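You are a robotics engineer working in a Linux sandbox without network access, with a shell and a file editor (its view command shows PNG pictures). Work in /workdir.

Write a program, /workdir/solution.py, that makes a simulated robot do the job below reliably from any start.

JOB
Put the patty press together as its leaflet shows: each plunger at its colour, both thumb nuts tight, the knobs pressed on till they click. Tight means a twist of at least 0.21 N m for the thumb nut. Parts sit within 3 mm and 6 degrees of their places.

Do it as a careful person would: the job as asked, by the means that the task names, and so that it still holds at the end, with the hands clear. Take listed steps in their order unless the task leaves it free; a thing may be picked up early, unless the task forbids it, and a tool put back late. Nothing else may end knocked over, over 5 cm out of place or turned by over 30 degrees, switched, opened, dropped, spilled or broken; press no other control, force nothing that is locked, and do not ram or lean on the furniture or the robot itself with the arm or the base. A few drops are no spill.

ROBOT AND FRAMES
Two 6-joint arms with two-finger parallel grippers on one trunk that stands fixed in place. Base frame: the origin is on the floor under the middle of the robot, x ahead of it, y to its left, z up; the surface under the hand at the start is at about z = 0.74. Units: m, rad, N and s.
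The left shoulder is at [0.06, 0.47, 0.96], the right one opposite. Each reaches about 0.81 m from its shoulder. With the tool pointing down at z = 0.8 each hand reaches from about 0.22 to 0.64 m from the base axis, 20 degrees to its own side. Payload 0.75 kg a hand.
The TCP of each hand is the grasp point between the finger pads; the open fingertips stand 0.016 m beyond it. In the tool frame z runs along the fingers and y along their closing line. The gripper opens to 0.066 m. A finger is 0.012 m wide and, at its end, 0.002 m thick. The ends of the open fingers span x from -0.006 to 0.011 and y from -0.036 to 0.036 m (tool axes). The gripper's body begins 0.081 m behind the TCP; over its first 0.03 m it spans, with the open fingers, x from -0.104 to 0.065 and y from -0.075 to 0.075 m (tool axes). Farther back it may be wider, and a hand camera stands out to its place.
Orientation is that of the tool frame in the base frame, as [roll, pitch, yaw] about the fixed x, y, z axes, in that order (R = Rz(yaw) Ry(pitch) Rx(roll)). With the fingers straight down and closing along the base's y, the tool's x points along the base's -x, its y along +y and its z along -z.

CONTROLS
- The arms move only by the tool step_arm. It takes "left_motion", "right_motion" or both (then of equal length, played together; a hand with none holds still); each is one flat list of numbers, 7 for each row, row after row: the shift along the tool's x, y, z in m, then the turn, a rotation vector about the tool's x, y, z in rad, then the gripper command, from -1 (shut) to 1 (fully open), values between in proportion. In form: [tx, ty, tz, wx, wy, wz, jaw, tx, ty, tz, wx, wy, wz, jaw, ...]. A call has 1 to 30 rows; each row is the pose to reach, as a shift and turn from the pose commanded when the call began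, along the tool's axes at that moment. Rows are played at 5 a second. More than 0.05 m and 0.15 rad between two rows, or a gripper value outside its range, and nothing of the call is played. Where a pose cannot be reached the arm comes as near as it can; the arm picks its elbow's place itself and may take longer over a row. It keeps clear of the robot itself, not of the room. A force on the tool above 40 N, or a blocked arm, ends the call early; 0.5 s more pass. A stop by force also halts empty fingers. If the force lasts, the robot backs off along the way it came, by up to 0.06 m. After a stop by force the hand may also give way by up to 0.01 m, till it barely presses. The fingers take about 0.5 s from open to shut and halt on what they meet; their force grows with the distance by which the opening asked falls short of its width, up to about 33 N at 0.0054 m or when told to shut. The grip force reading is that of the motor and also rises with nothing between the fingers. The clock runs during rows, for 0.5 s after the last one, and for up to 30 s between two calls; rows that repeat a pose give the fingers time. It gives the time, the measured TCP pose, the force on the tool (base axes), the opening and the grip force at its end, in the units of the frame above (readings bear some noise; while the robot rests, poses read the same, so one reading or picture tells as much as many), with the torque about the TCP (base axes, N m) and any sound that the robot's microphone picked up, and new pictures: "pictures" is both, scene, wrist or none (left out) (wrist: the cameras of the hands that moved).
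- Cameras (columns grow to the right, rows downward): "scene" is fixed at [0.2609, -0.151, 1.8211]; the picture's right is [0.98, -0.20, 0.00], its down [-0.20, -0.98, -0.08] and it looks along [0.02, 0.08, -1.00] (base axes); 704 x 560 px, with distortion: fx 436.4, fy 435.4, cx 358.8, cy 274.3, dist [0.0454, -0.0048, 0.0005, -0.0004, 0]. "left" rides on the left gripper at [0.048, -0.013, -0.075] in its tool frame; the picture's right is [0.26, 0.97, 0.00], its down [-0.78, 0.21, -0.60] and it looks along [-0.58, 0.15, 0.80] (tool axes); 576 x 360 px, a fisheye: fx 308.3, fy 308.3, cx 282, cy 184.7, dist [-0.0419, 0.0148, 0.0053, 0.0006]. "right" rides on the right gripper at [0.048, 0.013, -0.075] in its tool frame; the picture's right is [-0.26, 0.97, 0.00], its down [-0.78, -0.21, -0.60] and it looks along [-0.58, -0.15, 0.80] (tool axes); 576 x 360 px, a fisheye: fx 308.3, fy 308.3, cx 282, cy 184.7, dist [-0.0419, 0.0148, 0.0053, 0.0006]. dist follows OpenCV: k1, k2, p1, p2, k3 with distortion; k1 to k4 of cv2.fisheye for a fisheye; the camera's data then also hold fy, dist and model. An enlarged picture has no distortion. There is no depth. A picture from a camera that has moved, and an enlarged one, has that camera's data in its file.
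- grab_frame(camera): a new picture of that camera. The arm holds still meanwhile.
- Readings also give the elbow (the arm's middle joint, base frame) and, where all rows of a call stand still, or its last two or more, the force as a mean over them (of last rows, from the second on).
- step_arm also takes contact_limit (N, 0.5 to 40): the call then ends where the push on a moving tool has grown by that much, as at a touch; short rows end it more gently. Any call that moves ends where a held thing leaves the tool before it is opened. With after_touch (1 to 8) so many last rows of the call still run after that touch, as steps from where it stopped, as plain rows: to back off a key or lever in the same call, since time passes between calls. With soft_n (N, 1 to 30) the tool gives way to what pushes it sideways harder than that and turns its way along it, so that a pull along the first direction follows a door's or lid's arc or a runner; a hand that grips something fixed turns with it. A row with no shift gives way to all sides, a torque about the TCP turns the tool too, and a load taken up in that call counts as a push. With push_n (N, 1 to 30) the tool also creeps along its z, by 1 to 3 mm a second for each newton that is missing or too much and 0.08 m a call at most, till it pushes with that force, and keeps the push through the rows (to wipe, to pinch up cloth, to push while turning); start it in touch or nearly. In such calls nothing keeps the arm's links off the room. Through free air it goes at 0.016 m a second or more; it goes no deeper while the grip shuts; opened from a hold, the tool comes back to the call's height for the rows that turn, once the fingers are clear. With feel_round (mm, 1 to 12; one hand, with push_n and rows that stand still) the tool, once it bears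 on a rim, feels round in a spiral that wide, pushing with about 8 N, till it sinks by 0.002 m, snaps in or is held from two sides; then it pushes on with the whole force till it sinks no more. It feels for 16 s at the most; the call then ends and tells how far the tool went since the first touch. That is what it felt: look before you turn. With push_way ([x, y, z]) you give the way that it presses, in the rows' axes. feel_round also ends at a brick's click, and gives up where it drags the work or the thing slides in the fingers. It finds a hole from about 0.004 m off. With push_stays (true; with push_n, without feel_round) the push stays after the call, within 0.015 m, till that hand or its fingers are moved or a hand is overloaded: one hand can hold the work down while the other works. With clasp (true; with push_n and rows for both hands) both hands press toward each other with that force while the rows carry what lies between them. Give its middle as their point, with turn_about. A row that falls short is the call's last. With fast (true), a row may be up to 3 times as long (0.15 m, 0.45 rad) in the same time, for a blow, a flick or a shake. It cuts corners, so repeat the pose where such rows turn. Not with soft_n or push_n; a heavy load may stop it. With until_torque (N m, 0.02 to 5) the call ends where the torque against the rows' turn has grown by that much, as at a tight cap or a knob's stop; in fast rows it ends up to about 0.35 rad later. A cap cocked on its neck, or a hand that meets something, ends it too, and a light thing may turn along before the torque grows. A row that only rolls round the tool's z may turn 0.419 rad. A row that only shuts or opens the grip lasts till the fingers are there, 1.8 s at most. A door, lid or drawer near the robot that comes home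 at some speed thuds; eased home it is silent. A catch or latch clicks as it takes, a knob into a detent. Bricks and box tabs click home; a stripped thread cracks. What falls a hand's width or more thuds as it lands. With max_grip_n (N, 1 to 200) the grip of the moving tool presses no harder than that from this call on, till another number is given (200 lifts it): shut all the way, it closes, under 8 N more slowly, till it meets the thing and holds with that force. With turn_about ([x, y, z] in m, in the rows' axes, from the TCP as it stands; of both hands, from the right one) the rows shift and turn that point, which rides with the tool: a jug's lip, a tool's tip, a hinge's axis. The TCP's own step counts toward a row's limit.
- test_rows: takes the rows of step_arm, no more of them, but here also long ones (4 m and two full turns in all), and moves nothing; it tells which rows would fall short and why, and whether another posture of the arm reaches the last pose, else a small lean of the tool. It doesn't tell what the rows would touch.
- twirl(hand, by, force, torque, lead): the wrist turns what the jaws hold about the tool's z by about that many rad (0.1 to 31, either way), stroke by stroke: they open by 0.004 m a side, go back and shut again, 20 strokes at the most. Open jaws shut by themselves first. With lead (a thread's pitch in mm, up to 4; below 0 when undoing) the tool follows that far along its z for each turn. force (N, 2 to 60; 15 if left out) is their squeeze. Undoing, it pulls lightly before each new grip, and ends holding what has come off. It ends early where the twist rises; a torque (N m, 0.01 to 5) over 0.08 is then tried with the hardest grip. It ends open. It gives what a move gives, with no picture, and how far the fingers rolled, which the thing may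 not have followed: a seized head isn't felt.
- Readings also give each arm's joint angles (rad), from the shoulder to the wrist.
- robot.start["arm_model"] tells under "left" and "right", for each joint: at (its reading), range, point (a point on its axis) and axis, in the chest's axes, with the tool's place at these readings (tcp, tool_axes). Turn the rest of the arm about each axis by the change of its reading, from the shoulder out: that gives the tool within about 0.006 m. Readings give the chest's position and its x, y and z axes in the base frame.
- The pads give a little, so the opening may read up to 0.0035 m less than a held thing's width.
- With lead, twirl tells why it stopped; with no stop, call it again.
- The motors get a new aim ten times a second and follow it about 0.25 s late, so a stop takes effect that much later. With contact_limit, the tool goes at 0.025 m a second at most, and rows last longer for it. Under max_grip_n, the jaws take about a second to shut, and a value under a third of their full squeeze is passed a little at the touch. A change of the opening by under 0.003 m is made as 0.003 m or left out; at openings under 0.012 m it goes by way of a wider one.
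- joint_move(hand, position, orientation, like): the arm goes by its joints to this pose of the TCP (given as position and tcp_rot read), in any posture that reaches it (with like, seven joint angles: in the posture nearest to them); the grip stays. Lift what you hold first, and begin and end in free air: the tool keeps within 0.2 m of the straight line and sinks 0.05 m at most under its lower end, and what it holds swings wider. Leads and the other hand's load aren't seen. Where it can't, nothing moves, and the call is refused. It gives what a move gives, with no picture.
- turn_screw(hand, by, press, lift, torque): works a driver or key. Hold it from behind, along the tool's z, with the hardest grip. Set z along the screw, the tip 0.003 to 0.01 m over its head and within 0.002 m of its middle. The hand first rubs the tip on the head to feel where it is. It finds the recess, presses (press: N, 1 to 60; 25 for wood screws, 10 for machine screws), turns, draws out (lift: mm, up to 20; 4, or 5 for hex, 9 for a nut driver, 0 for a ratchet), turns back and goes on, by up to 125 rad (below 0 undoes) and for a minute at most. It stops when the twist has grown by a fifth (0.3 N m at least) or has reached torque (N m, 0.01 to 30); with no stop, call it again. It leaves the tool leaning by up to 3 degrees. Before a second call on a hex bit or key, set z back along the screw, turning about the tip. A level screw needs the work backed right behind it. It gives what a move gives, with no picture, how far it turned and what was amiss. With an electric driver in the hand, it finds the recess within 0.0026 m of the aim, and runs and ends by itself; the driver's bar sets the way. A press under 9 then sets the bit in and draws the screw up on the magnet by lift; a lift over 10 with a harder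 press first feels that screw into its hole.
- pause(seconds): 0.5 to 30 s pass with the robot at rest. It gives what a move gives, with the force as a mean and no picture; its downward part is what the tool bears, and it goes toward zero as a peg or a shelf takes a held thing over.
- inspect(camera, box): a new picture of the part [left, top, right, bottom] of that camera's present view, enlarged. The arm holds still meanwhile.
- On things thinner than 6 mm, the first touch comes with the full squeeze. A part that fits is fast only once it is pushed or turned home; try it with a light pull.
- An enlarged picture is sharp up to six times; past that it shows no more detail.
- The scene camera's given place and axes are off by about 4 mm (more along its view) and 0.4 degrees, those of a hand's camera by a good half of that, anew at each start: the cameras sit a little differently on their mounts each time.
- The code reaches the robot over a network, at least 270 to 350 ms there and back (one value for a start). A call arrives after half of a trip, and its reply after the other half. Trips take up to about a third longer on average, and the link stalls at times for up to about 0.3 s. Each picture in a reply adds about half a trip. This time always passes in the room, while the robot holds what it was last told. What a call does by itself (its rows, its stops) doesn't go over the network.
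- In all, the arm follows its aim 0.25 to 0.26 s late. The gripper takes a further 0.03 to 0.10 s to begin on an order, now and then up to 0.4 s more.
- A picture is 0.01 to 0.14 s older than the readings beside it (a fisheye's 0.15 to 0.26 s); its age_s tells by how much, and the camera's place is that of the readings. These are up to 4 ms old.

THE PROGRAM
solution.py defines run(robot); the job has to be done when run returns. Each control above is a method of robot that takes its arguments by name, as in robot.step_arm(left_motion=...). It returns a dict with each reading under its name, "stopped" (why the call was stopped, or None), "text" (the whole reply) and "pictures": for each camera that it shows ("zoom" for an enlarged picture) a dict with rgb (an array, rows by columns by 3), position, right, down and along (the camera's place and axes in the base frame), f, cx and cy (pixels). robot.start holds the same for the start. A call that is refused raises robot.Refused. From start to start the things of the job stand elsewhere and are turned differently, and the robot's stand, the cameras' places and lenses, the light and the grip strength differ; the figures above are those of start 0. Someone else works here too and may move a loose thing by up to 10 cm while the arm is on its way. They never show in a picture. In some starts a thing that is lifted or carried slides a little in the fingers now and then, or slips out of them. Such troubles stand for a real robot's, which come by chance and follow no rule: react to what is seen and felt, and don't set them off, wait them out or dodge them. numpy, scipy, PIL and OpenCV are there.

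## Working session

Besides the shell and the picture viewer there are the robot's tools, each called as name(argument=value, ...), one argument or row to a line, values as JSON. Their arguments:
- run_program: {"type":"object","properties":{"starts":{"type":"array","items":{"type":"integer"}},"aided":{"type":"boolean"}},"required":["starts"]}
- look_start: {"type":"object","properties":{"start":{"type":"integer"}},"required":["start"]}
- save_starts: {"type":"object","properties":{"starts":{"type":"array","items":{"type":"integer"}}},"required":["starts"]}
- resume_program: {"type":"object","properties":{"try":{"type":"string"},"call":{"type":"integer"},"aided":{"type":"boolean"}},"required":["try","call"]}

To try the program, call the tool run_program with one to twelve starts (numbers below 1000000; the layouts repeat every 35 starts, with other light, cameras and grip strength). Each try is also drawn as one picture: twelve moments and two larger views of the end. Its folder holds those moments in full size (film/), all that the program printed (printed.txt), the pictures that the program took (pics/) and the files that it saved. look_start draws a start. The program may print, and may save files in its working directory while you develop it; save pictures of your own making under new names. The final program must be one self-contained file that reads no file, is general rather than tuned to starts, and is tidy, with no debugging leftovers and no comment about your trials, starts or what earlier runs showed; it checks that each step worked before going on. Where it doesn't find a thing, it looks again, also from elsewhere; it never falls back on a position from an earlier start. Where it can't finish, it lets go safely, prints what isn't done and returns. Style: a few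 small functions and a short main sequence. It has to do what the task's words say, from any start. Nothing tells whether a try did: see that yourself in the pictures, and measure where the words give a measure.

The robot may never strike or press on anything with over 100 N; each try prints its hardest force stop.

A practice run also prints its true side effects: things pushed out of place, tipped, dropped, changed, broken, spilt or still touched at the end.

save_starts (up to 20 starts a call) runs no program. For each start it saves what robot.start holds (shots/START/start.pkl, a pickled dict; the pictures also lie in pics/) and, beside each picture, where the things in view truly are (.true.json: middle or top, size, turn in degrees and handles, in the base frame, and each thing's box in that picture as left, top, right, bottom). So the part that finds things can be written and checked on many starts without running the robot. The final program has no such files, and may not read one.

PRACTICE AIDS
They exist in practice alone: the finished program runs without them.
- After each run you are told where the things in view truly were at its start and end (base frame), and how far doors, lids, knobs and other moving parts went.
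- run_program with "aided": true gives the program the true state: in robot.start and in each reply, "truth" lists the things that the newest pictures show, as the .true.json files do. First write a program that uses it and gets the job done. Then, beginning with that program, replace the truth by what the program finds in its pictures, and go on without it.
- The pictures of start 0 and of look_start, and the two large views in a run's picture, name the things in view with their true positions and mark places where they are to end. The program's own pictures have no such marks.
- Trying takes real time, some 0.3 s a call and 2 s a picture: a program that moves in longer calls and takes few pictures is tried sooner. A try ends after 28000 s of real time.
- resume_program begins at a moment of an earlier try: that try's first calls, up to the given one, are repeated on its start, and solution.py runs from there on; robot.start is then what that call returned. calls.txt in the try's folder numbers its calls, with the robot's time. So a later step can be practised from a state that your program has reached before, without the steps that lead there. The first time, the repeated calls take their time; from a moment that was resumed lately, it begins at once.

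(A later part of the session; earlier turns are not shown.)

```bash
cd /workdir; cat src/a_geom.py src/b_shapes.py src/c_vision.py
```

```text
"""Assembles the patty press as its leaflet shows.

The scene camera maps the parts. Each hand finds its own true pose by fitting that map to its camera's
pictures, and is steered joint by joint with its sag and friction allowed for.
"""
from collections import namedtuple
from itertools import permutations, product

import cv2
import numpy as np
from scipy.spatial import ConvexHull
from scipy.spatial.transform import Rotation

MM, DEG = 1e-3, np.pi / 180
TABLE = 0.74
UP = np.array([0.0, 0.0, 1.0])
inv, norm = np.linalg.inv, np.linalg.norm


class Failed(Exception):
    """A step that could not be done."""


class Missed(Exception):
    """A thing was not where the map or the hand should have it."""


# ---------------------------------------------------------------- poses

def turn(vector):
    return cv2.Rodrigues(np.array(vector, float))[0]


def turn_of(matrix):
    return Rotation.from_matrix(matrix).as_rotvec()


def pose(position=(0, 0, 0), axes=np.eye(3)):
    result = np.eye(4)
    result[:3, :3], result[:3, 3] = axes, position
    return result


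def carry(frame, points):
    return np.asarray(points, float) @ frame[:3, :3].T + frame[:3, 3]


def shifted(frame, by):
    return pose(by) @ frame


def backed(tool, by):
    return tool @ pose([0, 0, -by])


def twist(six, pivot):
    """The motion that turns by six[3:] about the pivot and then shifts by six[:3]."""
    axes = turn(six[3:])
    return pose(pivot + six[:3] - axes @ pivot, axes)


def gap(start, end):
    """The shift and the turn from one pose to another, in the base's axes."""
    return np.r_[end[:3, 3] - start[:3, 3], turn_of(end[:3, :3] @ start[:3, :3].T)]


def tilt_of(frame):
    return np.arccos(np.clip(frame[2, 2], -1, 1))


# ---------------------------------------------------------------- shapes (given in mm)

def round_shape(*profile, at=0.0, sides=40):
    """The corners of a convex turned shape, from (radius, height) pairs."""
    angle = np.arange(sides) * 2 * np.pi / sides
    return MM * np.concatenate([np.c_[r * np.cos(angle), at + r * np.sin(angle), z + 0 * angle] for r, z in profile])


def box_shape(xs, ys, zs):
    return MM * np.array([(x, y, z) for x in xs for y in ys for z in zs], float)


class Solid:
    """A convex shape, which may have a bore along its z."""

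    def __init__(self, corners, bore=0.0):
        hull = ConvexHull(corners)
        self.corners, self.planes, self.bore = corners, np.unique(hull.equations.round(7), axis=0), bore
        self.middle = corners.mean(0)
        self.reach = norm(corners - self.middle, axis=1).max()
        skin = np.linspace(corners[hull.simplices], corners[np.roll(hull.simplices, 1, 1)], 2 + int(self.reach / (3 * MM)))
        skin = skin[::-1].reshape(-1, 3)
        self.skin = skin[np.unique(np.round(skin / (5 * MM)), axis=0, return_index=True)[1]]

    def distance(self, points):
        """How near the nearest of the points comes to the solid, at the least."""
        near = points[norm(points - self.middle, axis=1) < self.reach + 0.04]
        return (near @ self.planes[:, :3].T + self.planes[:, 3]).max(1).min(initial=0.04)

    def blocks(self, eye, points, margin):
        """Which lines of sight, ending a little short of their points, pass through the solid grown by margin."""
        rays = points - eye
        length = norm(rays, axis=1)
        hit = norm(np.cross(rays, self.middle - eye), axis=1) < (self.reach + 2 * abs(margin)) * length
        slope = rays[hit] @ self.planes[:, :3].T
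        with np.errstate(divide='ignore', invalid='ignore'):
            cut = (margin - self.planes[:, 3] - self.planes[:, :3] @ eye) / slope
        enter = np.where(slope < 0, cut, 0).max(1, initial=0)
        leave = np.where(slope >= 0, cut, 1).min(1, initial=1)
        leave = np.minimum(leave, 1 - max(0, 3 * margin) / length[hit])
        widest = np.maximum(*(norm(eye[:2] + share.clip(0, 1)[:, None] * rays[hit, :2], axis=1) for share in (enter, leave)))
        hit[hit] = (enter < leave) & (widest >= (self.bore - margin) * (margin < 0))
        return hit


PLATE, PEG_TOP, POST_TOP = 14, 22, 97
PEGS, POSTS = (66, 0, -66), (118, -118)
COLOURS = ('red', 'yellow', 'green')
FINGERTIP = np.r_[box_shape((-2.6, 7.3), (0.2, 2), (16.9,)), box_shape((-19.5, 16.4), (4.9, 23.3), (-30,))]
BODIES = {
    'disc': [round_shape((22.6, 0), (23.3, 0.7), (23.3, 14), (22.3, 15))],
    'ring': [round_shape((27.8, 0), (27.8, 42))],
    'plunger': [round_shape((21.8, 0), (23.2, 1.5), (23.2, 12.4), (22.4, 13.3)),
                round_shape((5.8, 13), (5.8, 93), (5, 94), sides=16),
                round_shape((3.9, 93.5), (3.9, 103), (2.8, 104), sides=16)],
    'spacer': [round_shape((10.8, 0), (11.3, 0.5), (11.3, 54.5), (10.8, 55), sides=24)],
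    'bar': [box_shape((-16, 16), (-135, 135), (0, 12))],
    'nut': [round_shape((14.75, 5), (14.75, 15))],
    'knob': [round_shape((11.6, 0), (11.6, 13), sides=24),
             round_shape((17, 12.5), (17.8, 13.3), (17.8, 22.3), (16.5, 23.6), (9, 26))],
    'base': [box_shape((-47.5, 47.5), (-135, 135), (0, PLATE))]
    + [round_shape((5, PLATE), (5, 78), (4, POST_TOP - 1), (3, POST_TOP), at=y, sides=12) for y in POSTS]
    + [round_shape((4, PLATE), (4, PEG_TOP - 1), (3, PEG_TOP), at=y, sides=12) for y in PEGS],
    'tip': [FINGERTIP],
    'finger': [FINGERTIP, np.r_[box_shape((-19.5, 16.4), (5, 24), (-29,)), box_shape((-12, 12), (39,), (-29,)),
                                box_shape((-23, 23), (6, 37), (-43,)), box_shape((-30, 28), (4, 42), (-81,))]],
    'hand': [box_shape((-25, 25), (-75, 75), (-105, -81)), box_shape((-104, 0), (-22, 22), (-135, -83)),
             box_shape((0, 66), (-30, 30), (-100, -70)), box_shape((-32, 32), (-30, 30), (-230, -81))],
}
SOLIDS = {kind: [Solid(corners, 24.1 * MM * (kind == 'ring')) for corners in shapes] for kind, shapes in BODIES.items()}
FACES = {
    'ring': [(round_shape((27.8, 42)), 'grey'), (round_shape((24.1, 42)), '-grey')],
    'nut': [(round_shape((4.3, 15), sides=20), 'hole')],
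    'base': [(box_shape((-47.5, 47.5), (-135, 135), (PLATE,)), 'grey')],
}
# From near by, shiny parts show no steady colour, but these borders show as steps of any kind.
SHINY = {
    'ring': BODIES['ring'] + [round_shape((27.8, 42)), round_shape((24.1, 42)), round_shape((24.1, 0))],
    'spacer': BODIES['spacer'] + [round_shape((6, 55), sides=20)],
    'bar': BODIES['bar'] + [box_shape((-16, 16), (-135, 135), (12,))]
    + [round_shape((6.9 if y in PEGS else 5.5, 12), at=y, sides=20) for y in PEGS + POSTS],
}


NEAR = 0.3


class Part:
    """A rigid thing, with its frame under the middle of its foot."""

    def __init__(self, kind, tone, frame, labels=()):
        self.kind, self.tone, self.frame, self.labels = kind, tone, frame, labels
        self.solids = SOLIDS[kind]
        self.fitted, self.fast, self.moves, self.origin = False, False, 0, frame

    def __str__(self):
        return f'{self.tone} {self.kind}' if self.tone in COLOURS else self.kind

    @property
    def place(self):
        return self.frame[:3, 3]

    @property
    def corners(self):
        return carry(self.frame, np.concatenate([solid.corners for solid in self.solids]))

    @property
    def height(self):
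        return max(solid.corners[:, 2].max() for solid in self.solids)

    def outlines(self, eye):
        """Convex shapes whose borders show in a picture, each with the tone inside it."""
        if self.kind in SHINY and norm(eye - self.place) < NEAR:
            return [(corners, 'any') for corners in SHINY[self.kind]]
        shapes = [] if self.tone == 'grey' else [(solid.corners, self.tone) for solid in self.solids]
        labels = [(box_shape((-44.9, -32.3), (y - 25, y + 25), (PLATE,)), tone) for y, tone in zip(PEGS, self.labels)]
        return shapes + FACES.get(self.kind, []) + labels


# ---------------------------------------------------------------- pictures

WOOD = np.array([1.0, 0.81, 0.58])
EDGE_WEIGHT = 0.25


def ramp(value, low, high):
    return np.clip((value - low) / (high - low), 0, 1)


def likeness(rgb, tone):
    """How much colours, scaled so that the table reads as WOOD, look like a tone (0 to 1)."""
    if tone[0] == '-':
        return 1 - likeness(rgb, tone[1:])
    red, green, blue = np.moveaxis(np.maximum(rgb, 0) + 0.03, -1, 0)
    warm, cool = np.log(red / green), np.log(blue / green)
    if tone == 'teal':
        return ramp(warm, 0.0, -0.45) * ramp(cool, -0.45, -0.25) * ramp(cool, 0.35, 0.2)
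    if tone == 'green':
        return ramp(warm, 0.0, -0.45) * ramp(cool, -0.15, -0.35)
    if tone == 'blue':
        return ramp(warm, 0.0, -0.35) * ramp(cool, 0.1, 0.3)
    if tone == 'red':
        return ramp(warm, 0.35, 0.7) * ramp(cool, -0.55, -0.35)
    if tone in ('yellow', 'brass'):
        return ramp(cool, -0.42, -0.85 if tone == 'yellow' else -0.7) * ramp(warm, -0.2, 0) * ramp(red, 0.15, 0.35)
    if tone == 'grey':
        return ramp(cool, -0.3, -0.1) * ramp(abs(warm), 0.3, 0.15) * ramp(green, 0.15, 0.45)
    if tone == 'black':
        return ramp(red + green + blue, 1.6, 0.9) * ramp(abs(warm), 0.6, 0.4)
    if tone == 'hole':
        return ramp(red, 0.65, 0.3)
    return ramp(abs(warm - 0.21), 0.2, 0.1) * ramp(abs(cool + 0.37), 0.27, 0.17) * ramp(red, 0.25, 0.45)


def wood_colour(rgb, otherwise):
    pixels = rgb[::3, ::3].reshape(-1, 3) + 1.0
    warm, cool = np.log(pixels[:, 0] / pixels[:, 1]), np.log(pixels[:, 2] / pixels[:, 1])
    wood = (warm > 0.04) & (warm < 0.45) & (cool < -0.15) & (cool > -0.65) & (pixels[:, 0] > 60)
    return np.median(pixels[wood], axis=0) if wood.mean() > 0.08 else otherwise


class View:
    """A picture with its camera."""

    def __init__(self, picture, wood=140 * WOOD):
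        self.lens = picture
        self.frame = pose(picture['position'], Rotation.from_matrix(
            np.column_stack([picture['right'], picture['down'], picture['along']])).as_matrix())
        self.wood = wood_colour(picture['rgb'], wood)
        self.rgb = cv2.GaussianBlur((picture['rgb'] * (WOOD / self.wood)).astype(np.float32), (0, 0), 0.7)
        self.size = np.array(self.rgb.shape[1::-1])

    @property
    def eye(self):
        return self.frame[:3, 3]

    def project(self, points):
        x, y, z = np.moveaxis((points - self.eye) @ self.frame[:3, :3], -1, 0)
        lens, across = self.lens, np.hypot(x, y) + 1e-12
        if lens.get('model') == 'fisheye':
            angle = np.arctan2(across, z)
            scale = angle * np.polyval([*lens['dist'][::-1], 1], angle ** 2) / across
        else:
            scale = 1 / np.maximum(z, 1e-6)
            scale = scale * np.polyval([*lens.get('dist', (0, 0))[1::-1], 1], (across * scale) ** 2)
        return np.stack([lens['cx'] + lens['f'] * scale * x, lens['cy'] + lens.get('fy', lens['f']) * scale * y], -1)

    def covers(self, pixels, margin=0):
        return ((pixels >= margin) & (pixels <= self.size - 1 - margin)).all(-1)

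    def sample(self, pixels, image=None):
        grid = np.clip(pixels, -1, self.size).astype(np.float32)
        return cv2.remap(self.rgb if image is None else image, grid[..., 0], grid[..., 1], cv2.INTER_LINEAR,
                         borderMode=cv2.BORDER_REPLICATE)


def border(view, corners, spacing):
    """Points along a convex shape's border as the view sees it, and the same points nudged outward."""
    sight = corners.mean(0) - view.eye
    sight /= norm(sight)
    side = np.cross(sight, np.eye(3)[np.argmin(abs(sight))])
    side /= norm(side)
    rays = corners - view.eye
    if (rays @ sight).min() < 0.002:
        return np.zeros((2, 0, 3))
    flat = rays @ np.c_[side, np.cross(sight, side)] / (rays @ sight)[:, None]
    order = cv2.convexHull((1e3 * flat).astype(np.float32), returnPoints=False).ravel()
    start, end = rays[order], rays[np.roll(order, -1)]
    normal = np.cross(end, start)
    span = norm(normal, axis=1) / (norm(start, axis=1) * norm(end, axis=1)) * view.lens['f']
    total = np.r_[0, np.cumsum(span)]
    count = int(np.clip(total[-1] / spacing, 12, 400))
    along = np.interp((np.arange(count) + 0.5) / count * total[-1], total, np.arange(len(total)))
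    edge = along.astype(int)
    points = view.eye + start[edge] + (along - edge)[:, None] * (end - start)[edge]
    return np.array([points, points + 0.5 * MM * normal[edge] / norm(normal[edge], axis=1)[:, None]])


class Edges:
    """The borders of some parts that a view should show, given all things that may hide them."""

    def __init__(self, view, parts, things, spacing=4.0):
        found = [(border(view, carry(part.frame, corners), spacing), tone, index)
                 for index, part in enumerate(parts) for corners, tone in part.outlines(view.eye)]
        points, outside = np.concatenate([pair for pair, _, _ in found], axis=1)
        tones = np.concatenate([[tone] * pair.shape[1] for pair, tone, _ in found])
        owner = np.concatenate([[index] * pair.shape[1] for pair, _, index in found]).astype(int)
        shown = view.covers(view.project(points), 4)
        for thing in things:
            back = inv(thing.frame)
            own = owner == (parts.index(thing) if thing in parts else -1)
            for chosen, margin in ((own & shown, -0.2 * MM), (~own & shown, 1.0 * MM)):
                for solid in thing.solids if chosen.any() else ():
                    shown[chosen] &= ~solid.blocks(carry(back, view.eye), carry(back, points[chosen]), margin)
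            alike = shown & (tones == thing.tone) & (thing.tone != 'grey')
            for solid in thing.solids if alike.any() else ():
                shown[alike] &= ~solid.blocks(carry(back, view.eye), carry(back, 3 * outside[alike] - 2 * view.eye), 0)
        self.points, self.outside, self.tones, self.owner = points[shown], outside[shown], tones[shown], owner[shown]

    def in_picture(self, view, motion):
        pixels = view.project(carry(motion, self.points))
        normals = view.project(carry(motion, self.outside)) - pixels
        return pixels, normals / (norm(normals, axis=1)[:, None] + 1e-12)

    def search(self, view, motion, reach):
        """Looks across each border for the step out of its tone; gives pixels, normals and strengths."""
        pixels, normals = self.in_picture(view, motion)
        steps = np.arange(-np.ceil(reach) - 2.5, np.ceil(reach) + 2.6, 0.5)
        line = view.sample(pixels[:, None] + steps[:, None] * normals[:, None])
        like = np.zeros(line.shape[:2])
        for tone in set(self.tones) - {'any'}:
            like[self.tones == tone] = likeness(line[self.tones == tone], tone)
        slope = norm(line[:, 6:-4] - line[:, 4:-6], axis=2)
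        drop = np.where(self.tones[:, None] == 'any', ramp(slope, 0.02, 0.1), np.clip(like[:, 1:-9] - like[:, 9:-1], 0, 1))
        steps, rows = steps[5:-5], np.arange(len(line))
        peak = np.pad((slope[:, 1:-1] >= slope[:, :-2]) & (slope[:, 1:-1] >= slope[:, 2:]), ((0, 0), (1, 1)))
        strength = peak * drop * ramp(slope, 0.01, 0.06)
        best = np.argmax(strength * slope ** 0.3 * (1 - 0.5 * (steps / steps[-1]) ** 2), axis=1).clip(1, len(steps) - 2)
        before, top, after = (slope[rows, best + k] for k in (-1, 0, 1))
        offset = steps[best] + 0.25 * np.clip((after - before) / (2 * top - before - after + 1e-9), -1, 1)
        found = pixels + offset[:, None] * normals
        return found, normals, ramp(strength[rows, best], 0.1, 0.5) * view.covers(found, 2)


class Fit:
    """The rigid motion about a pivot that brings parts onto their borders in some views.

    spread holds how far (m, rad) each of the six ways is expected to be off (0 holds that way fixed), or is the
    root of their covariance. support tells for each part how much of its expected border was found, seen how
    many points of it were expected, and doubt is the covariance that is left.
    """

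    def __init__(self, views, parts, things, pivot, spread, reaches=(8, 4, 2)):
        edges = [(view, Edges(view, parts, things)) for view in views]
        edges = [(view, edge) for view, edge in edges if len(edge.points)]
        self.spread = np.diag(spread) if np.ndim(spread) == 1 else spread
        self.pivot, self.amounts, self.doubt = pivot, np.zeros(6), self.spread @ self.spread.T
        self.seen, self.support = np.zeros(len(parts)), np.zeros(len(parts))
        if edges:
            for reach in reaches:
                found = [edge.search(view, self.motion, reach) for view, edge in edges]
                for width in (reach / 2, reach / 3, reach / 4):
                    misfit, strength = self.improve(edges, found, max(width, 0.5))
            owner = np.concatenate([edge.owner for _, edge in edges])
            self.seen = np.bincount(owner, minlength=len(parts))
            self.support = np.bincount(owner, strength * (abs(misfit) < 1.5), len(parts)) / np.maximum(self.seen, 1)

    @property
    def motion(self):
        return twist(self.spread @ self.amounts, self.pivot)

    @property
    def quality(self):
        return self.support @ self.seen / self.seen.sum() if self.seen.sum() >= 12 else 0.0

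    def improve(self, edges, found, width):
        def misfit_at(amounts):
            motion = twist(self.spread @ amounts, self.pivot)
            return np.concatenate([((view.project(carry(motion, edge.points)) - pixels) * normals).sum(1)
                                   for (view, edge), (pixels, normals, _) in zip(edges, found)])
        misfit, strength = misfit_at(self.amounts), np.concatenate([strength for _, _, strength in found])
        slopes = np.stack([(misfit_at(self.amounts + 1e-4 * way) - misfit) * 1e4 for way in np.eye(6)], 1)
        weight = EDGE_WEIGHT * strength / (1 + (misfit / (2 * width)) ** 2) ** 2
        cover = inv(slopes.T @ (weight[:, None] * slopes) + np.eye(6))
        step = -cover @ (slopes.T @ (weight * misfit) + self.amounts)
        self.amounts, self.doubt = self.amounts + step, self.spread @ cover @ self.spread.T
        return misfit + slopes @ step, strength


def best_fit(*arguments):
    """The best of some fits that search ever farther from the expected borders, the nearer the likelier."""
    fits = [Fit(*arguments, reaches) for reaches in ((3, 2, 2), (6, 4, 3, 2), (13, 8, 5, 3, 2))]
    return max(fits, key=lambda fit: fit.quality - 0.01 * fit.amounts @ fit.amounts)


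def best_guess(view, parts, things, pivot, guesses):
    """Of many motions (rows of six), the one that lays the parts' borders best onto the picture."""
    edges = Edges(view, parts, things, spacing=10.0)
    if not len(edges.points):
        return np.eye(4)
    _, normals = edges.in_picture(view, np.eye(4))
    moved = np.einsum('gij,nj->gni', Rotation.from_rotvec(guesses[:, 3:]).as_matrix(), edges.points - pivot) + pivot + guesses[:, None, :3]
    pixels, score = view.project(moved), np.zeros(len(guesses))
    for tone in set(edges.tones) - {'any'}:
        like, pick = cv2.GaussianBlur(likeness(view.rgb, tone).astype(np.float32), (0, 0), 2.0), edges.tones == tone
        at, out = pixels[:, pick], 3 * normals[pick]
        score += ((view.sample(at - out, like) - view.sample(at + out, like)) * view.covers(at)).sum(1)
    return twist(guesses[np.argmax(score)], pivot)


def grid(*ranges):
    """All combinations of (half width, step) ranges; 0 stands for a way that is held."""
    axes = [np.arange(-r[0], r[0] + 1e-9, r[1]) if r else [0.0] for r in ranges]
    return np.stack(np.meshgrid(*axes, indexing='ij'), -1).reshape(-1, len(axes))
```

```bash
cd /workdir; cat src/d_survey.py src/e_arm.py src/f_plan.py
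```

```text
# ---------------------------------------------------------------- finding the parts from above

CELL = 1.5 * MM
ON_TABLE = (5 * MM, 5 * MM, 0, 0, 0, 0)
# kind, tone, how many, and the heights and the radius (mm) of its widest round
ROUND_PARTS = [('disc', 'teal', 3, (10,), 23.5), ('ring', 'grey', 3, (42,), 28), ('spacer', 'black', 2, (3, 53), 11),
               *[('plunger', tone, 1, (8,), 23.5) for tone in COLOURS],
               *[('knob', tone, 1, (20,), 18) for tone in COLOURS], ('nut', 'brass', 2, (15,), 15)]


class Plan:
    """Views flattened onto level planes over a rectangle of the table."""

    def __init__(self, views, low, high):
        self.views = views
        self.xy = np.stack(np.meshgrid(*[np.arange(a, b, CELL) for a, b in zip(low, high)], indexing='ij'), -1)

    def likeness(self, tone, height):
        points = np.dstack([self.xy, np.full(self.xy.shape[:2], TABLE + height * MM)])
        rgb = np.zeros(points.shape, np.float32)
        for view in self.views:
            pixels = view.project(points)
            rgb = np.where(view.covers(pixels, 1)[..., None], view.sample(pixels), rgb)
        return likeness(rgb, tone).astype(np.float32)

    def peaks(self, score, count, apart):
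        score = score.copy()
        for _ in range(count):
            at = np.unravel_index(np.argmax(score), score.shape)
            if score[at] > 0.15:
                yield self.xy[at], score[at]
            score[norm(self.xy - self.xy[at], axis=2) < apart] = 0


def band_mean(image, inner, outer):
    """The mean over a round band (mm) about each cell of a plan."""
    span = np.arange(-int(outer * MM / CELL) - 1, int(outer * MM / CELL) + 2) * CELL / MM
    distance = np.hypot(span[:, None], span)
    kernel = ((distance >= inner) & (distance <= outer)).astype(np.float32)
    return cv2.filter2D(image, -1, kernel / kernel.sum())


def round_score(plan, kind, tone, height, radius):
    like = plan.likeness(tone, height)
    if kind == 'ring':
        score = (band_mean(like, 25.3, 27.7) - band_mean(like, 30, 34)) * band_mean(plan.likeness('hole', height), 0, 18)
    elif kind == 'nut':
        score = (band_mean(like, 6, 14) - band_mean(like, 18, 22)) * band_mean(plan.likeness('hole', height), 0, 2.5)
    else:
        score = np.minimum(band_mean(like, 0, radius / 2), band_mean(like, 0.75 * radius, radius - 1))
        score -= band_mean(like, radius + 1.5, radius + 5.5)
    return score * ramp(band_mean(plan.likeness('wood', 0), radius + 5, radius + 25), 0.15, 0.45)


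def settle(views, part, things, spread=ON_TABLE, reaches=(5, 3, 2)):
    """Moves a part's frame onto its borders in the views and tells how much of them was found."""
    fit = Fit(views, [part], things, part.place.copy(), spread, reaches)
    part.frame = fit.motion @ part.frame
    return fit.quality


def long_blobs(plan, mask, length, width):
    """The frames of the mask's patches that are about this long and wide (mm)."""
    for contour in cv2.findContours(mask.astype(np.uint8), cv2.RETR_EXTERNAL, cv2.CHAIN_APPROX_NONE)[0]:
        corners = plan.xy[0, 0] + CELL * cv2.boxPoints(cv2.minAreaRect(contour))[:, ::-1]
        short, long = sorted([corners[1] - corners[0], corners[2] - corners[1]], key=norm)
        if abs(norm(long) / MM - length) < 0.12 * length and abs(norm(short) / MM - width) < 0.3 * width + 3:
            yield pose([*corners.mean(0), TABLE], turn(UP * np.arctan(-long[0] / (long[1] + 1e-9))))


def find_base(views, plan):
    """The base, from its row of three coloured labels."""
    tones = [plan.likeness(tone, PLATE) for tone in COLOURS]
    row = cv2.morphologyEx(cv2.morphologyEx(1.0 * (sum(tones) > 0.5), cv2.MORPH_OPEN, np.ones((3, 3))),
                           cv2.MORPH_CLOSE, np.ones((15, 15)))
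    found = []
    for frame in long_blobs(plan, row, 182, 13):
        for half_turn in (0, np.pi):
            middle = frame @ pose(axes=turn(UP * half_turn)) @ pose([39 * MM, 0, 0])
            spots = (carry(middle, [(-39 * MM, y * MM, 0) for y in PEGS])[:, :2] - plan.xy[0, 0]) / CELL
            labels = [COLOURS[np.argmax([like[tuple(spot.round().astype(int))] for like in tones])] for spot in spots]
            base = Part('base', 'grey', middle, labels)
            if len(set(labels)) == 3:
                found.append((settle(views, base, [base], (5 * MM, 5 * MM, 0, 0, 0, 3 * DEG)), base))
    return max(found, key=lambda pair: pair[0]) if found else (0, None)


def find_loose(views, plan, known):
    """The loose parts that stand upright in the plan, apart from the known things."""
    parts = []
    for frame in long_blobs(plan, plan.likeness('blue', 6) > 0.5, 270, 34):
        bar = Part('bar', 'blue', frame)
        if all(thing.kind != 'bar' for thing in known + parts) and settle(views, bar, known + [bar], (5 * MM, 5 * MM, 0, 0, 0, 3 * DEG)) > 0.5:
            parts.append(bar)
    for kind, tone, count, heights, radius in ROUND_PARTS:
        count -= sum((thing.kind, thing.tone) == (kind, tone) for thing in known)
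        scores, found = np.min([round_score(plan, kind, tone, height, radius) for height in heights], 0), []
        for xy, score in plan.peaks(scores, count and count + 4, 1.5 * radius * MM):
            part = Part(kind, tone, pose([*xy, TABLE]))
            if not any(overlap(part, other) for other in known + parts):
                found.append((settle(views, part, known + parts + [part]), score, part))
        found.sort(key=lambda entry: -entry[0] * entry[1])
        if DEBUG: print(kind, tone, [(round(float(s), 2), round(float(t), 2)) for s, t, _ in found])  # dev
        parts += [part for support, _, part in found[:count] if support > 0.4]
    return parts


def overlap(part, other):
    """Whether a part's middle lies within another thing's outline, seen from above."""
    return cv2.pointPolygonTest(cv2.convexHull(other.corners[:, :2].astype(np.float32)), tuple(part.place[:2]), True) > -5 * MM


# ---------------------------------------------------------------- the arms

SHOULDERS = {'left': np.array([0.06, 0.47, 0.96]), 'right': np.array([0.06, -0.47, 0.96])}
UPPER, CRANK, FORE, HAND = np.hypot(0.05955, 0.3), np.arctan2(0.05955, 0.3), 0.3, 0.1997
AXES = np.eye(3)[[2, 1, 1, 2, 1, 2]]
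LINKS = np.array([(0, 0, 0), (0.05955, 0, 0.3), (0, 0, FORE), (0, 0, 0), (0, 0, HAND), (0, 0, 0)])
LOWEST, HIGHEST = np.array([(-2.9, 2.9), (-1.7, 1.22), (CRANK + 0.42, 2.9), (-2.0, 2.0), (0.2, 2.12), (-2.92, 2.92)]).T
STIFFNESS = np.array([70.0, 265.0, 230.0, 30.0, 75.0, 20.0])
WIDEST, PINCH, TIP = 0.066, np.array([2, 0, 10]) * MM, np.array([2.3, 0, 16.9]) * MM


def chain(shoulder, joints):
    """The frame after each link; the last one is the tool's."""
    frames = [pose(shoulder)]
    for angle, axis, link in zip(joints, AXES, LINKS):
        axes = turn(axis * angle)
        frames.append(frames[-1] @ pose(axes @ link, axes))
    return frames[1:]


def jacobian(shoulder, joints):
    frames = np.array(chain(shoulder, joints))
    axes = np.einsum('nij,nj->ni', frames[:, :3, :3], AXES)
    return np.c_[np.cross(axes, frames[-1, :3, 3] - np.r_[[shoulder], frames[:-1, :3, 3]]), axes].T


def solve(shoulder, tool):
    """The joint angles for a pose of the tool, with the elbow up; out of reach, the elbow comes out straight."""
    x, y, z = wrist = tool[:3, 3] - HAND * tool[:3, 2] - shoulder
    bend = np.arccos(np.clip((wrist @ wrist - UPPER ** 2 - FORE ** 2) / (2 * UPPER * FORE), -1, 1))
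    heading = np.arctan2(y, x)
    upper = np.arctan2(np.hypot(x, y), z) - np.arctan2(FORE * np.sin(bend), UPPER + FORE * np.cos(bend))
    rest = turn((0, -upper - bend, 0)) @ turn((0, 0, -heading)) @ tool[:3, :3]
    return np.array([heading, upper - CRANK, bend + CRANK, np.arctan2(rest[1, 2], rest[0, 2]),
                     np.arccos(np.clip(rest[2, 2], -1, 1)), np.arctan2(rest[2, 1], -rest[2, 0])])


def sag_and_play(joints):
    """How far each joint hangs past its command, and how far friction holds it off that."""
    fore = FORE * np.sin(joints[1] + joints[2])
    out = UPPER * np.sin(joints[1] + CRANK) + fore
    return (np.array([0, 0.043 * out, 0.031 * fore + 0.013 * np.sin(joints[1] + joints[2] + joints[4]), 0, 0, 0]),
            np.array([0.0044, 0.0015 + 0.0217 * out, 0.005, 0.0014, 0.001, 0.0046]))


class Arm:
    """What is known of one arm. Its error holds six joint offsets and a shift, which turn readings into the map's poses."""

    def __init__(self, side, reply):
        self.side, self.shoulder = side, SHOULDERS[side]
        self.error, self.doubt = np.zeros(9), np.diag(np.square([0.02, 0.02, 0.02, 0.05, 0.05, 0.05] + [0.008] * 3))
        self.opening, self.load, self.held, self.grip, self.jolted = WIDEST, 0.0, None, None, True
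        self.lens_shifts, self.wood, self.seen_at = [], 140 * WOOD, None
        self.read(reply)
        self.command = self.reading

    def read(self, reply):
        axes = Rotation.from_euler('xyz', reply[f'{self.side}_tcp_rot']).as_matrix()
        self.reading, self.width = pose(reply[f'{self.side}_position'], axes), reply[f'{self.side}_width']
        self.joints, self.torque = solve(self.shoulder, self.reading), np.array(reply[f'{self.side}_wrist_torque'])

    @property
    def tool(self):
        return self.tool_at(self.joints)

    def tool_at(self, joints):
        return shifted(chain(self.shoulder, joints + self.error[:6])[-1], self.error[6:])

    def joints_for(self, tool):
        return solve(self.shoulder, shifted(tool, -self.error[6:])) - self.error[:6]

    def reaches(self, tool, spare=0.0):
        joints = self.joints_for(tool)
        return np.all((joints > LOWEST + spare) & (joints < HIGHEST - spare))

    def drawn_in(self, tool):
        """The pose, drawn level toward the shoulder as far as needed to reach it."""
        inward = (self.shoulder - tool[:3, 3]) * (1, 1, 0)
        for _ in range(60):
            if self.joints_for(tool)[2] > LOWEST[2]:
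                break
            tool = shifted(tool, 0.004 * inward)
        return tool

    def give(self, joints, force):
        """How far the joints give under a force at the tool."""
        return jacobian(self.shoulder, joints)[:3].T @ force / STIFFNESS

    def commands(self, path, pushes):
        """The poses to command so that the joints follow a path while the tool pushes with these forces.

        Each joint is led by its friction the way it goes; the last pose lets the lead go.
        """
        way, before, result = np.zeros(6), self.joints, []
        for index, (joints, push) in enumerate(zip(path, pushes)):
            way = np.clip(way + (joints - before) / 0.0015, -1, 1) * (index < len(path) - 1)
            sag, play = sag_and_play(joints)
            aim = joints - sag + play * way + self.give(joints, push + self.load * UP)
            result.append(chain(self.shoulder, np.clip(aim, LOWEST - 0.1, HIGHEST))[-1])
            before = joints
        return result

    def weigh(self, aim):
        """Learns what the hand bears from how far it hangs under its aim."""
        drop = (self.tool_at(aim) - self.tool)[2, 3]
        self.load += 0.7 * np.clip(drop / (jacobian(self.shoulder, aim)[2] @ self.give(aim, UP)), -3, 3)
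        self.load = np.clip(self.load, -3, 6)

    def fingers(self, tool, width):
        return [Part('finger', 'black', tool @ np.diag([1, side, 1, 1]) @ pose([0, width / 2, 0])) for side in (1, -1)]

    def body(self, tool, width):
        return self.fingers(tool, width) + [Part('hand', 'black', tool)]


def eased(length, step):
    """Shares of a way, one for each row, that start and end gently and never step farther than this."""
    count = int(np.ceil(length / step))
    speeds = np.r_[0.3, 0.7, np.ones(count - 2), 0.7, 0.3] if count > 2 else np.ones(count + 1)
    return np.cumsum(speeds) / speeds.sum()


def joint_path(arm, stops):
    """Rows of joint angles through some stops."""
    path = []
    for start, end in zip(stops, stops[1:]):
        sweep = [jacobian(arm.shoulder, joints) @ (end - start) for joints in (start, (start + end) / 2, end)]
        length = max(max(norm(six[:3]) / 0.033, norm(six[3:]) / 0.115) for six in sweep)
        path += [start + share * (end - start) for share in eased(length, 1.0)] if length > 0.02 else [end]
    return path


def line_paths(arms, ends, step, spin=0.08):
    """Rows of joint angles for each arm, that take the points between the fingertips along straight lines together."""
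    sixes = [gap(arm.tool @ pose(PINCH), end @ pose(PINCH)) for arm, end in zip(arms, ends)]
    shares = eased(max(max(norm(six[:3]) / step, norm(six[3:]) / spin) for six in sixes), 1.0)
    return [[arm.joints_for(arm.drawn_in(twist(share * six, carry(arm.tool, PINCH)) @ arm.tool)) for share in shares]
            for arm, six in zip(arms, sixes)]


def short_steps(rows):
    """The rows of poses (one for each arm) that follow the first, with more between those that lie too far apart."""
    for starts, ends in zip(rows, rows[1:]):
        sixes = [gap(start, end) for start, end in zip(starts, ends)]
        count = 1 + int(max(max(norm(six[:3]) / 0.047, norm(six[3:]) / 0.14) for six in sixes))
        for share in np.arange(1, count + 1) / count:
            yield [twist(share * six, start[:3, 3]) @ start for start, six in zip(starts, sixes)]


class Body:
    """The robot's calls, in terms of the arms."""

    def __init__(self, robot):
        self.robot, self.heard = robot, ''
        self.arms = [Arm(side, robot.start) for side in SHOULDERS]

    def call(self, name, **arguments):
        reply = getattr(self.robot, name)(**arguments)
        self.heard += str(reply.get('heard') or '')
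        for arm in self.arms:
            arm.read(reply)
        if extra := [l for l in reply['text'].splitlines() if not l.startswith(('left', 'right', 'chest', 'time'))]: log('TEXT', extra)  # dev
        return reply

    def joint_move(self, arm, reading):
        self.call('joint_move', hand=arm.side, position=reading[:3, 3].tolist(),
                  orientation=Rotation.from_matrix(reading[:3, :3]).as_euler('xyz').tolist())
        arm.command, arm.jolted = reading, False

    def play(self, arms, paths, pushes=None, look=False):
        """Plays rows of joint angles, one path for each arm, and comes to rest at their ends."""
        paths = [list(path) + [path[-1]] * 3 for path in paths]
        pushes = np.zeros((len(paths[0]), 3)) if pushes is None else list(pushes) + [pushes[-1]] * 3
        plans = list(short_steps(np.stack([[arm.command, *arm.commands(path, pushes)] for arm, path in zip(arms, paths)], 1)))
        calls = np.array_split(plans, -(-len(plans) // 30))
        for rows in calls:
            motions = {f'{arm.side}_motion': [float(x) for command in rows[:, index] for x in self.row(arm, command)]
                       for index, arm in enumerate(arms)}
            reply = self.call('step_arm', pictures='wrist' if look and rows is calls[-1] else 'none', **motions)
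            for arm, command in zip(arms, rows[-1]):
                arm.command = arm.commands([arm.joints], [0 * UP])[0] if reply['stopped'] else command
                arm.jolted |= bool(reply['stopped'])
            if reply['stopped']:
                raise Missed(reply['stopped'])
        return reply

    @staticmethod
    def row(arm, command):
        step = inv(arm.command) @ command
        return [*step[:3, 3], *turn_of(step[:3, :3]), max(-1.0, 2 * arm.opening / WIDEST - 1)]

    def move(self, arms, ends, step=0.012, look=False):
        """A straight move through free air."""
        paths = line_paths(arms, ends, step)
        reply = self.play(arms, paths, look=look)
        for arm, path in zip(arms, paths):
            arm.weigh(path[-1])
        return reply

    def align(self, arms, ends, within=0.6 * MM):
        """Moves till the readings put each tool right over its end."""
        for _ in range(5):
            self.move(arms, ends, 0.008)
            misses = np.array([gap(arm.tool, end) for arm, end in zip(arms, ends)])
            if norm(misses[:, :2], axis=1).max() < within and abs(misses[:, 2]).max() < 3 * within:
                break
        log('align', _, misses * 1e3, [arm.load for arm in arms])  # dev

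    def set_jaws(self, arms, opening):
        for arm in arms:
            arm.opening = opening
        return self.call('step_arm', pictures='none',
                         **{f'{arm.side}_motion': self.row(arm, arm.command) * 3 for arm in arms})
# ---------------------------------------------------------------- planning grasps and routes

# kind: its width across the grip, the grip's height over its foot and the opening to come and go with (mm)
GRIPS = {'disc': (47, 10.5, 62), 'ring': (56, 29, 66), 'plunger': (12, 50, 30), 'spacer': (23, 41, 37),
         'bar': (32, 9, 48), 'nut': (30, 11, 42), 'knob': (36, 19, 50)}
GRIPS = {kind: namedtuple('Grip', 'width height opening')(*np.array(sizes) * MM) for kind, sizes in GRIPS.items()}
LEANS = sorted(np.arange(-63, 64, 7) * DEG, key=abs)
HEADINGS = np.arange(24) * 15 * DEG
BACKDROP, HOVER = (0.76, 0.35), 22 * MM
Hold = namedtuple('Hold', 'cost arm tool end', defaults=(np.inf, None, None, None))


def way_out(part, frame, tool):
    """How far the tool has to back off along its axis from a part at this frame to be clear over it or beside it."""
    grip, upright = GRIPS[part.kind], np.clip(-tool[:3, 2] @ frame[:3, 2], 0.1, 0.999)
    return min((part.height - grip.height + 9 * MM) / upright, (grip.width / 2 + 14 * MM) / np.sqrt(1 - upright ** 2))


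def cloud_of(things):
    return np.concatenate([carry(thing.frame, solid.skin) for thing in things for solid in thing.solids])


def clearance(pieces, cloud):
    """How near some moving pieces come to the cloud's points beside them, the table or the back of the bench."""
    nearest = 0.04
    for piece in pieces:
        corners = piece.corners
        points = carry(inv(piece.frame), cloud[cloud[:, 2] > corners[:, 2].min() - (piece.kind != 'finger') * 0.04])
        nearest = min(nearest, *(solid.distance(points) for solid in piece.solids))
        if piece.kind == 'hand':
            heights = corners[:, 2] - TABLE
            nearest = min(nearest, heights.min(), (BACKDROP[0] + BACKDROP[1] * heights - corners[:, 0]).min())
    return nearest


def grasp_pose(point, heading, lean):
    """The tool pinching a point with its closing line level; a positive lean has the camera behind the fingers."""
    axes = turn(UP * heading) @ turn((0, -lean, 0)) @ np.diag([-1.0, 1.0, -1.0])
    return pose(point - axes @ PINCH, axes)


class Stances:
    """The ways for an arm to hold a part with its foot at a frame, and up to rise over it, worked out lean by lean."""

    def __init__(self, arm, part, frame, rise, cloud):
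        self.arm, self.part, self.frame, self.rise, self.cloud, self.known = arm, part, frame, rise, cloud, {}
        self.point, self.headings = GRIPS[part.kind].height * UP, HEADINGS
        if part.kind == 'bar':
            side = np.sign(frame[1, 1] * arm.shoulder[1])
            self.point, self.headings = self.point + (0, side * POSTS[0] * MM, 0), [-side * np.pi / 2]

    def cost(self, tool):
        """How awkward it is to lift the part from this pose, and to come and go with open fingers."""
        arm, opening = self.arm, GRIPS[self.part.kind].opening
        ends = [shifted(tool, self.rise * UP), backed(tool, way_out(self.part, self.frame, tool) + 4 * MM)]
        if abs(tool[2, 1]) > 0.2 or tool[2, 2] > -0.4 or not all(arm.reaches(end, 0.02) for end in [tool, *ends]):
            return np.inf
        hover = backed(ends[1], HOVER)
        room = min(clearance(arm.body(stop, opening), self.cloud)
                   for stop in [tool] + [arm.drawn_in(hover)] * (not arm.reaches(hover))) / MM
        joints = np.array([arm.joints_for(end) for end in ends])
        tight = np.maximum(0, 0.25 - np.minimum(joints - LOWEST, HIGHEST - joints).min(0)) @ (0, 0, 7, 2, 2, 3)
        return 3 * max(0, 1 - room / 16) ** 2 + tight if room > 2.5 else np.inf

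    def at(self, lean):
        if lean not in self.known:
            tools = [self.frame @ grasp_pose(self.point, heading, lean) for heading in self.headings]
            self.known[lean] = [(cost, self.arm.joints_for(tool)[5], tool) for tool in tools if (cost := self.cost(tool)) < np.inf]
        return self.known[lean]


def screwed(tool, frame, angle):
    """The pose turned clockwise about the upright through a frame."""
    return twist(np.r_[0, 0, 0, -angle * UP], frame[:3, 3]) @ tool


class Strokes(Stances):
    """Stances from which the part can also be turned clockwise, the farther the better."""

    def stroke(self, tool):
        """The longest handy turn from a pose, and what it costs."""
        worst, best = 0.0, (np.inf, 0.0)
        for angle in HEADINGS[:10]:
            worst = max(worst, super().cost(screwed(tool, self.frame, angle)))
            if worst == np.inf:
                break
            best = min(best, (worst + 5 / angle, angle)) if angle > 0.6 else best
        return best

    def cost(self, tool):
        return self.stroke(tool)[0]


def best_hold(start, end):
    """The best way for one arm to take a part from one stance to another, with its foot in the camera's view."""
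    best, foot = Hold(), GRIPS[start.part.kind].height
    for lean in LEANS:
        price = (lean / (25 * DEG)) ** 2 + 0.3 * (lean < 0) + ramp(abs(foot * np.sin(lean) - 3 * MM), 0.022, 0.04) * 3
        if price < best.cost:
            for (cost, roll, tool), (end_cost, end_roll, end_tool) in product(start.at(lean), end.at(lean)):
                total = price + cost + end_cost + abs(roll - end_roll) * (0.1 + abs(lean))
                if total < best.cost:
                    best = Hold(total, start.arm, tool, end_tool)
    return best


def route(arm, end, cloud):
    """Rows of joint angles to a pose: up, across and down, no higher than needed to keep clear."""
    def room(joints):
        tool = arm.tool_at(joints)
        load = [Part(arm.held.kind, arm.held.tone, tool @ arm.grip)] if arm.held else []
        lowest = [piece.corners[:, 2].min() - TABLE for piece in load] + [tool[2, 3] - 0.017 - TABLE]
        pieces = arm.body(tool, max(arm.width, arm.opening))
        return min(*lowest, clearance(pieces + load, cloud), clearance(pieces[:2], cloud + 0.02 * UP))
    options = []
    for height in np.arange(min(arm.tool[2, 3], end[2, 3]), TABLE + 0.36, 0.02):
        stops = [arm.joints_for(arm.drawn_in(shifted(tool, max(0, height - tool[2, 3]) * UP))) for tool in (arm.tool, end)]
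        least = min(room(joints) for joints in np.linspace(*stops, 4 + int(norm(stops[1] - stops[0]) / 0.04)))
        options.append((least, stops))
        if least > 0.02:
            break
    least, stops = max(options, key=lambda option: option[0])
    log('route', least * 1e3, len(options))  # dev
    return joint_path(arm, [arm.joints, *stops, arm.joints_for(end)])
```

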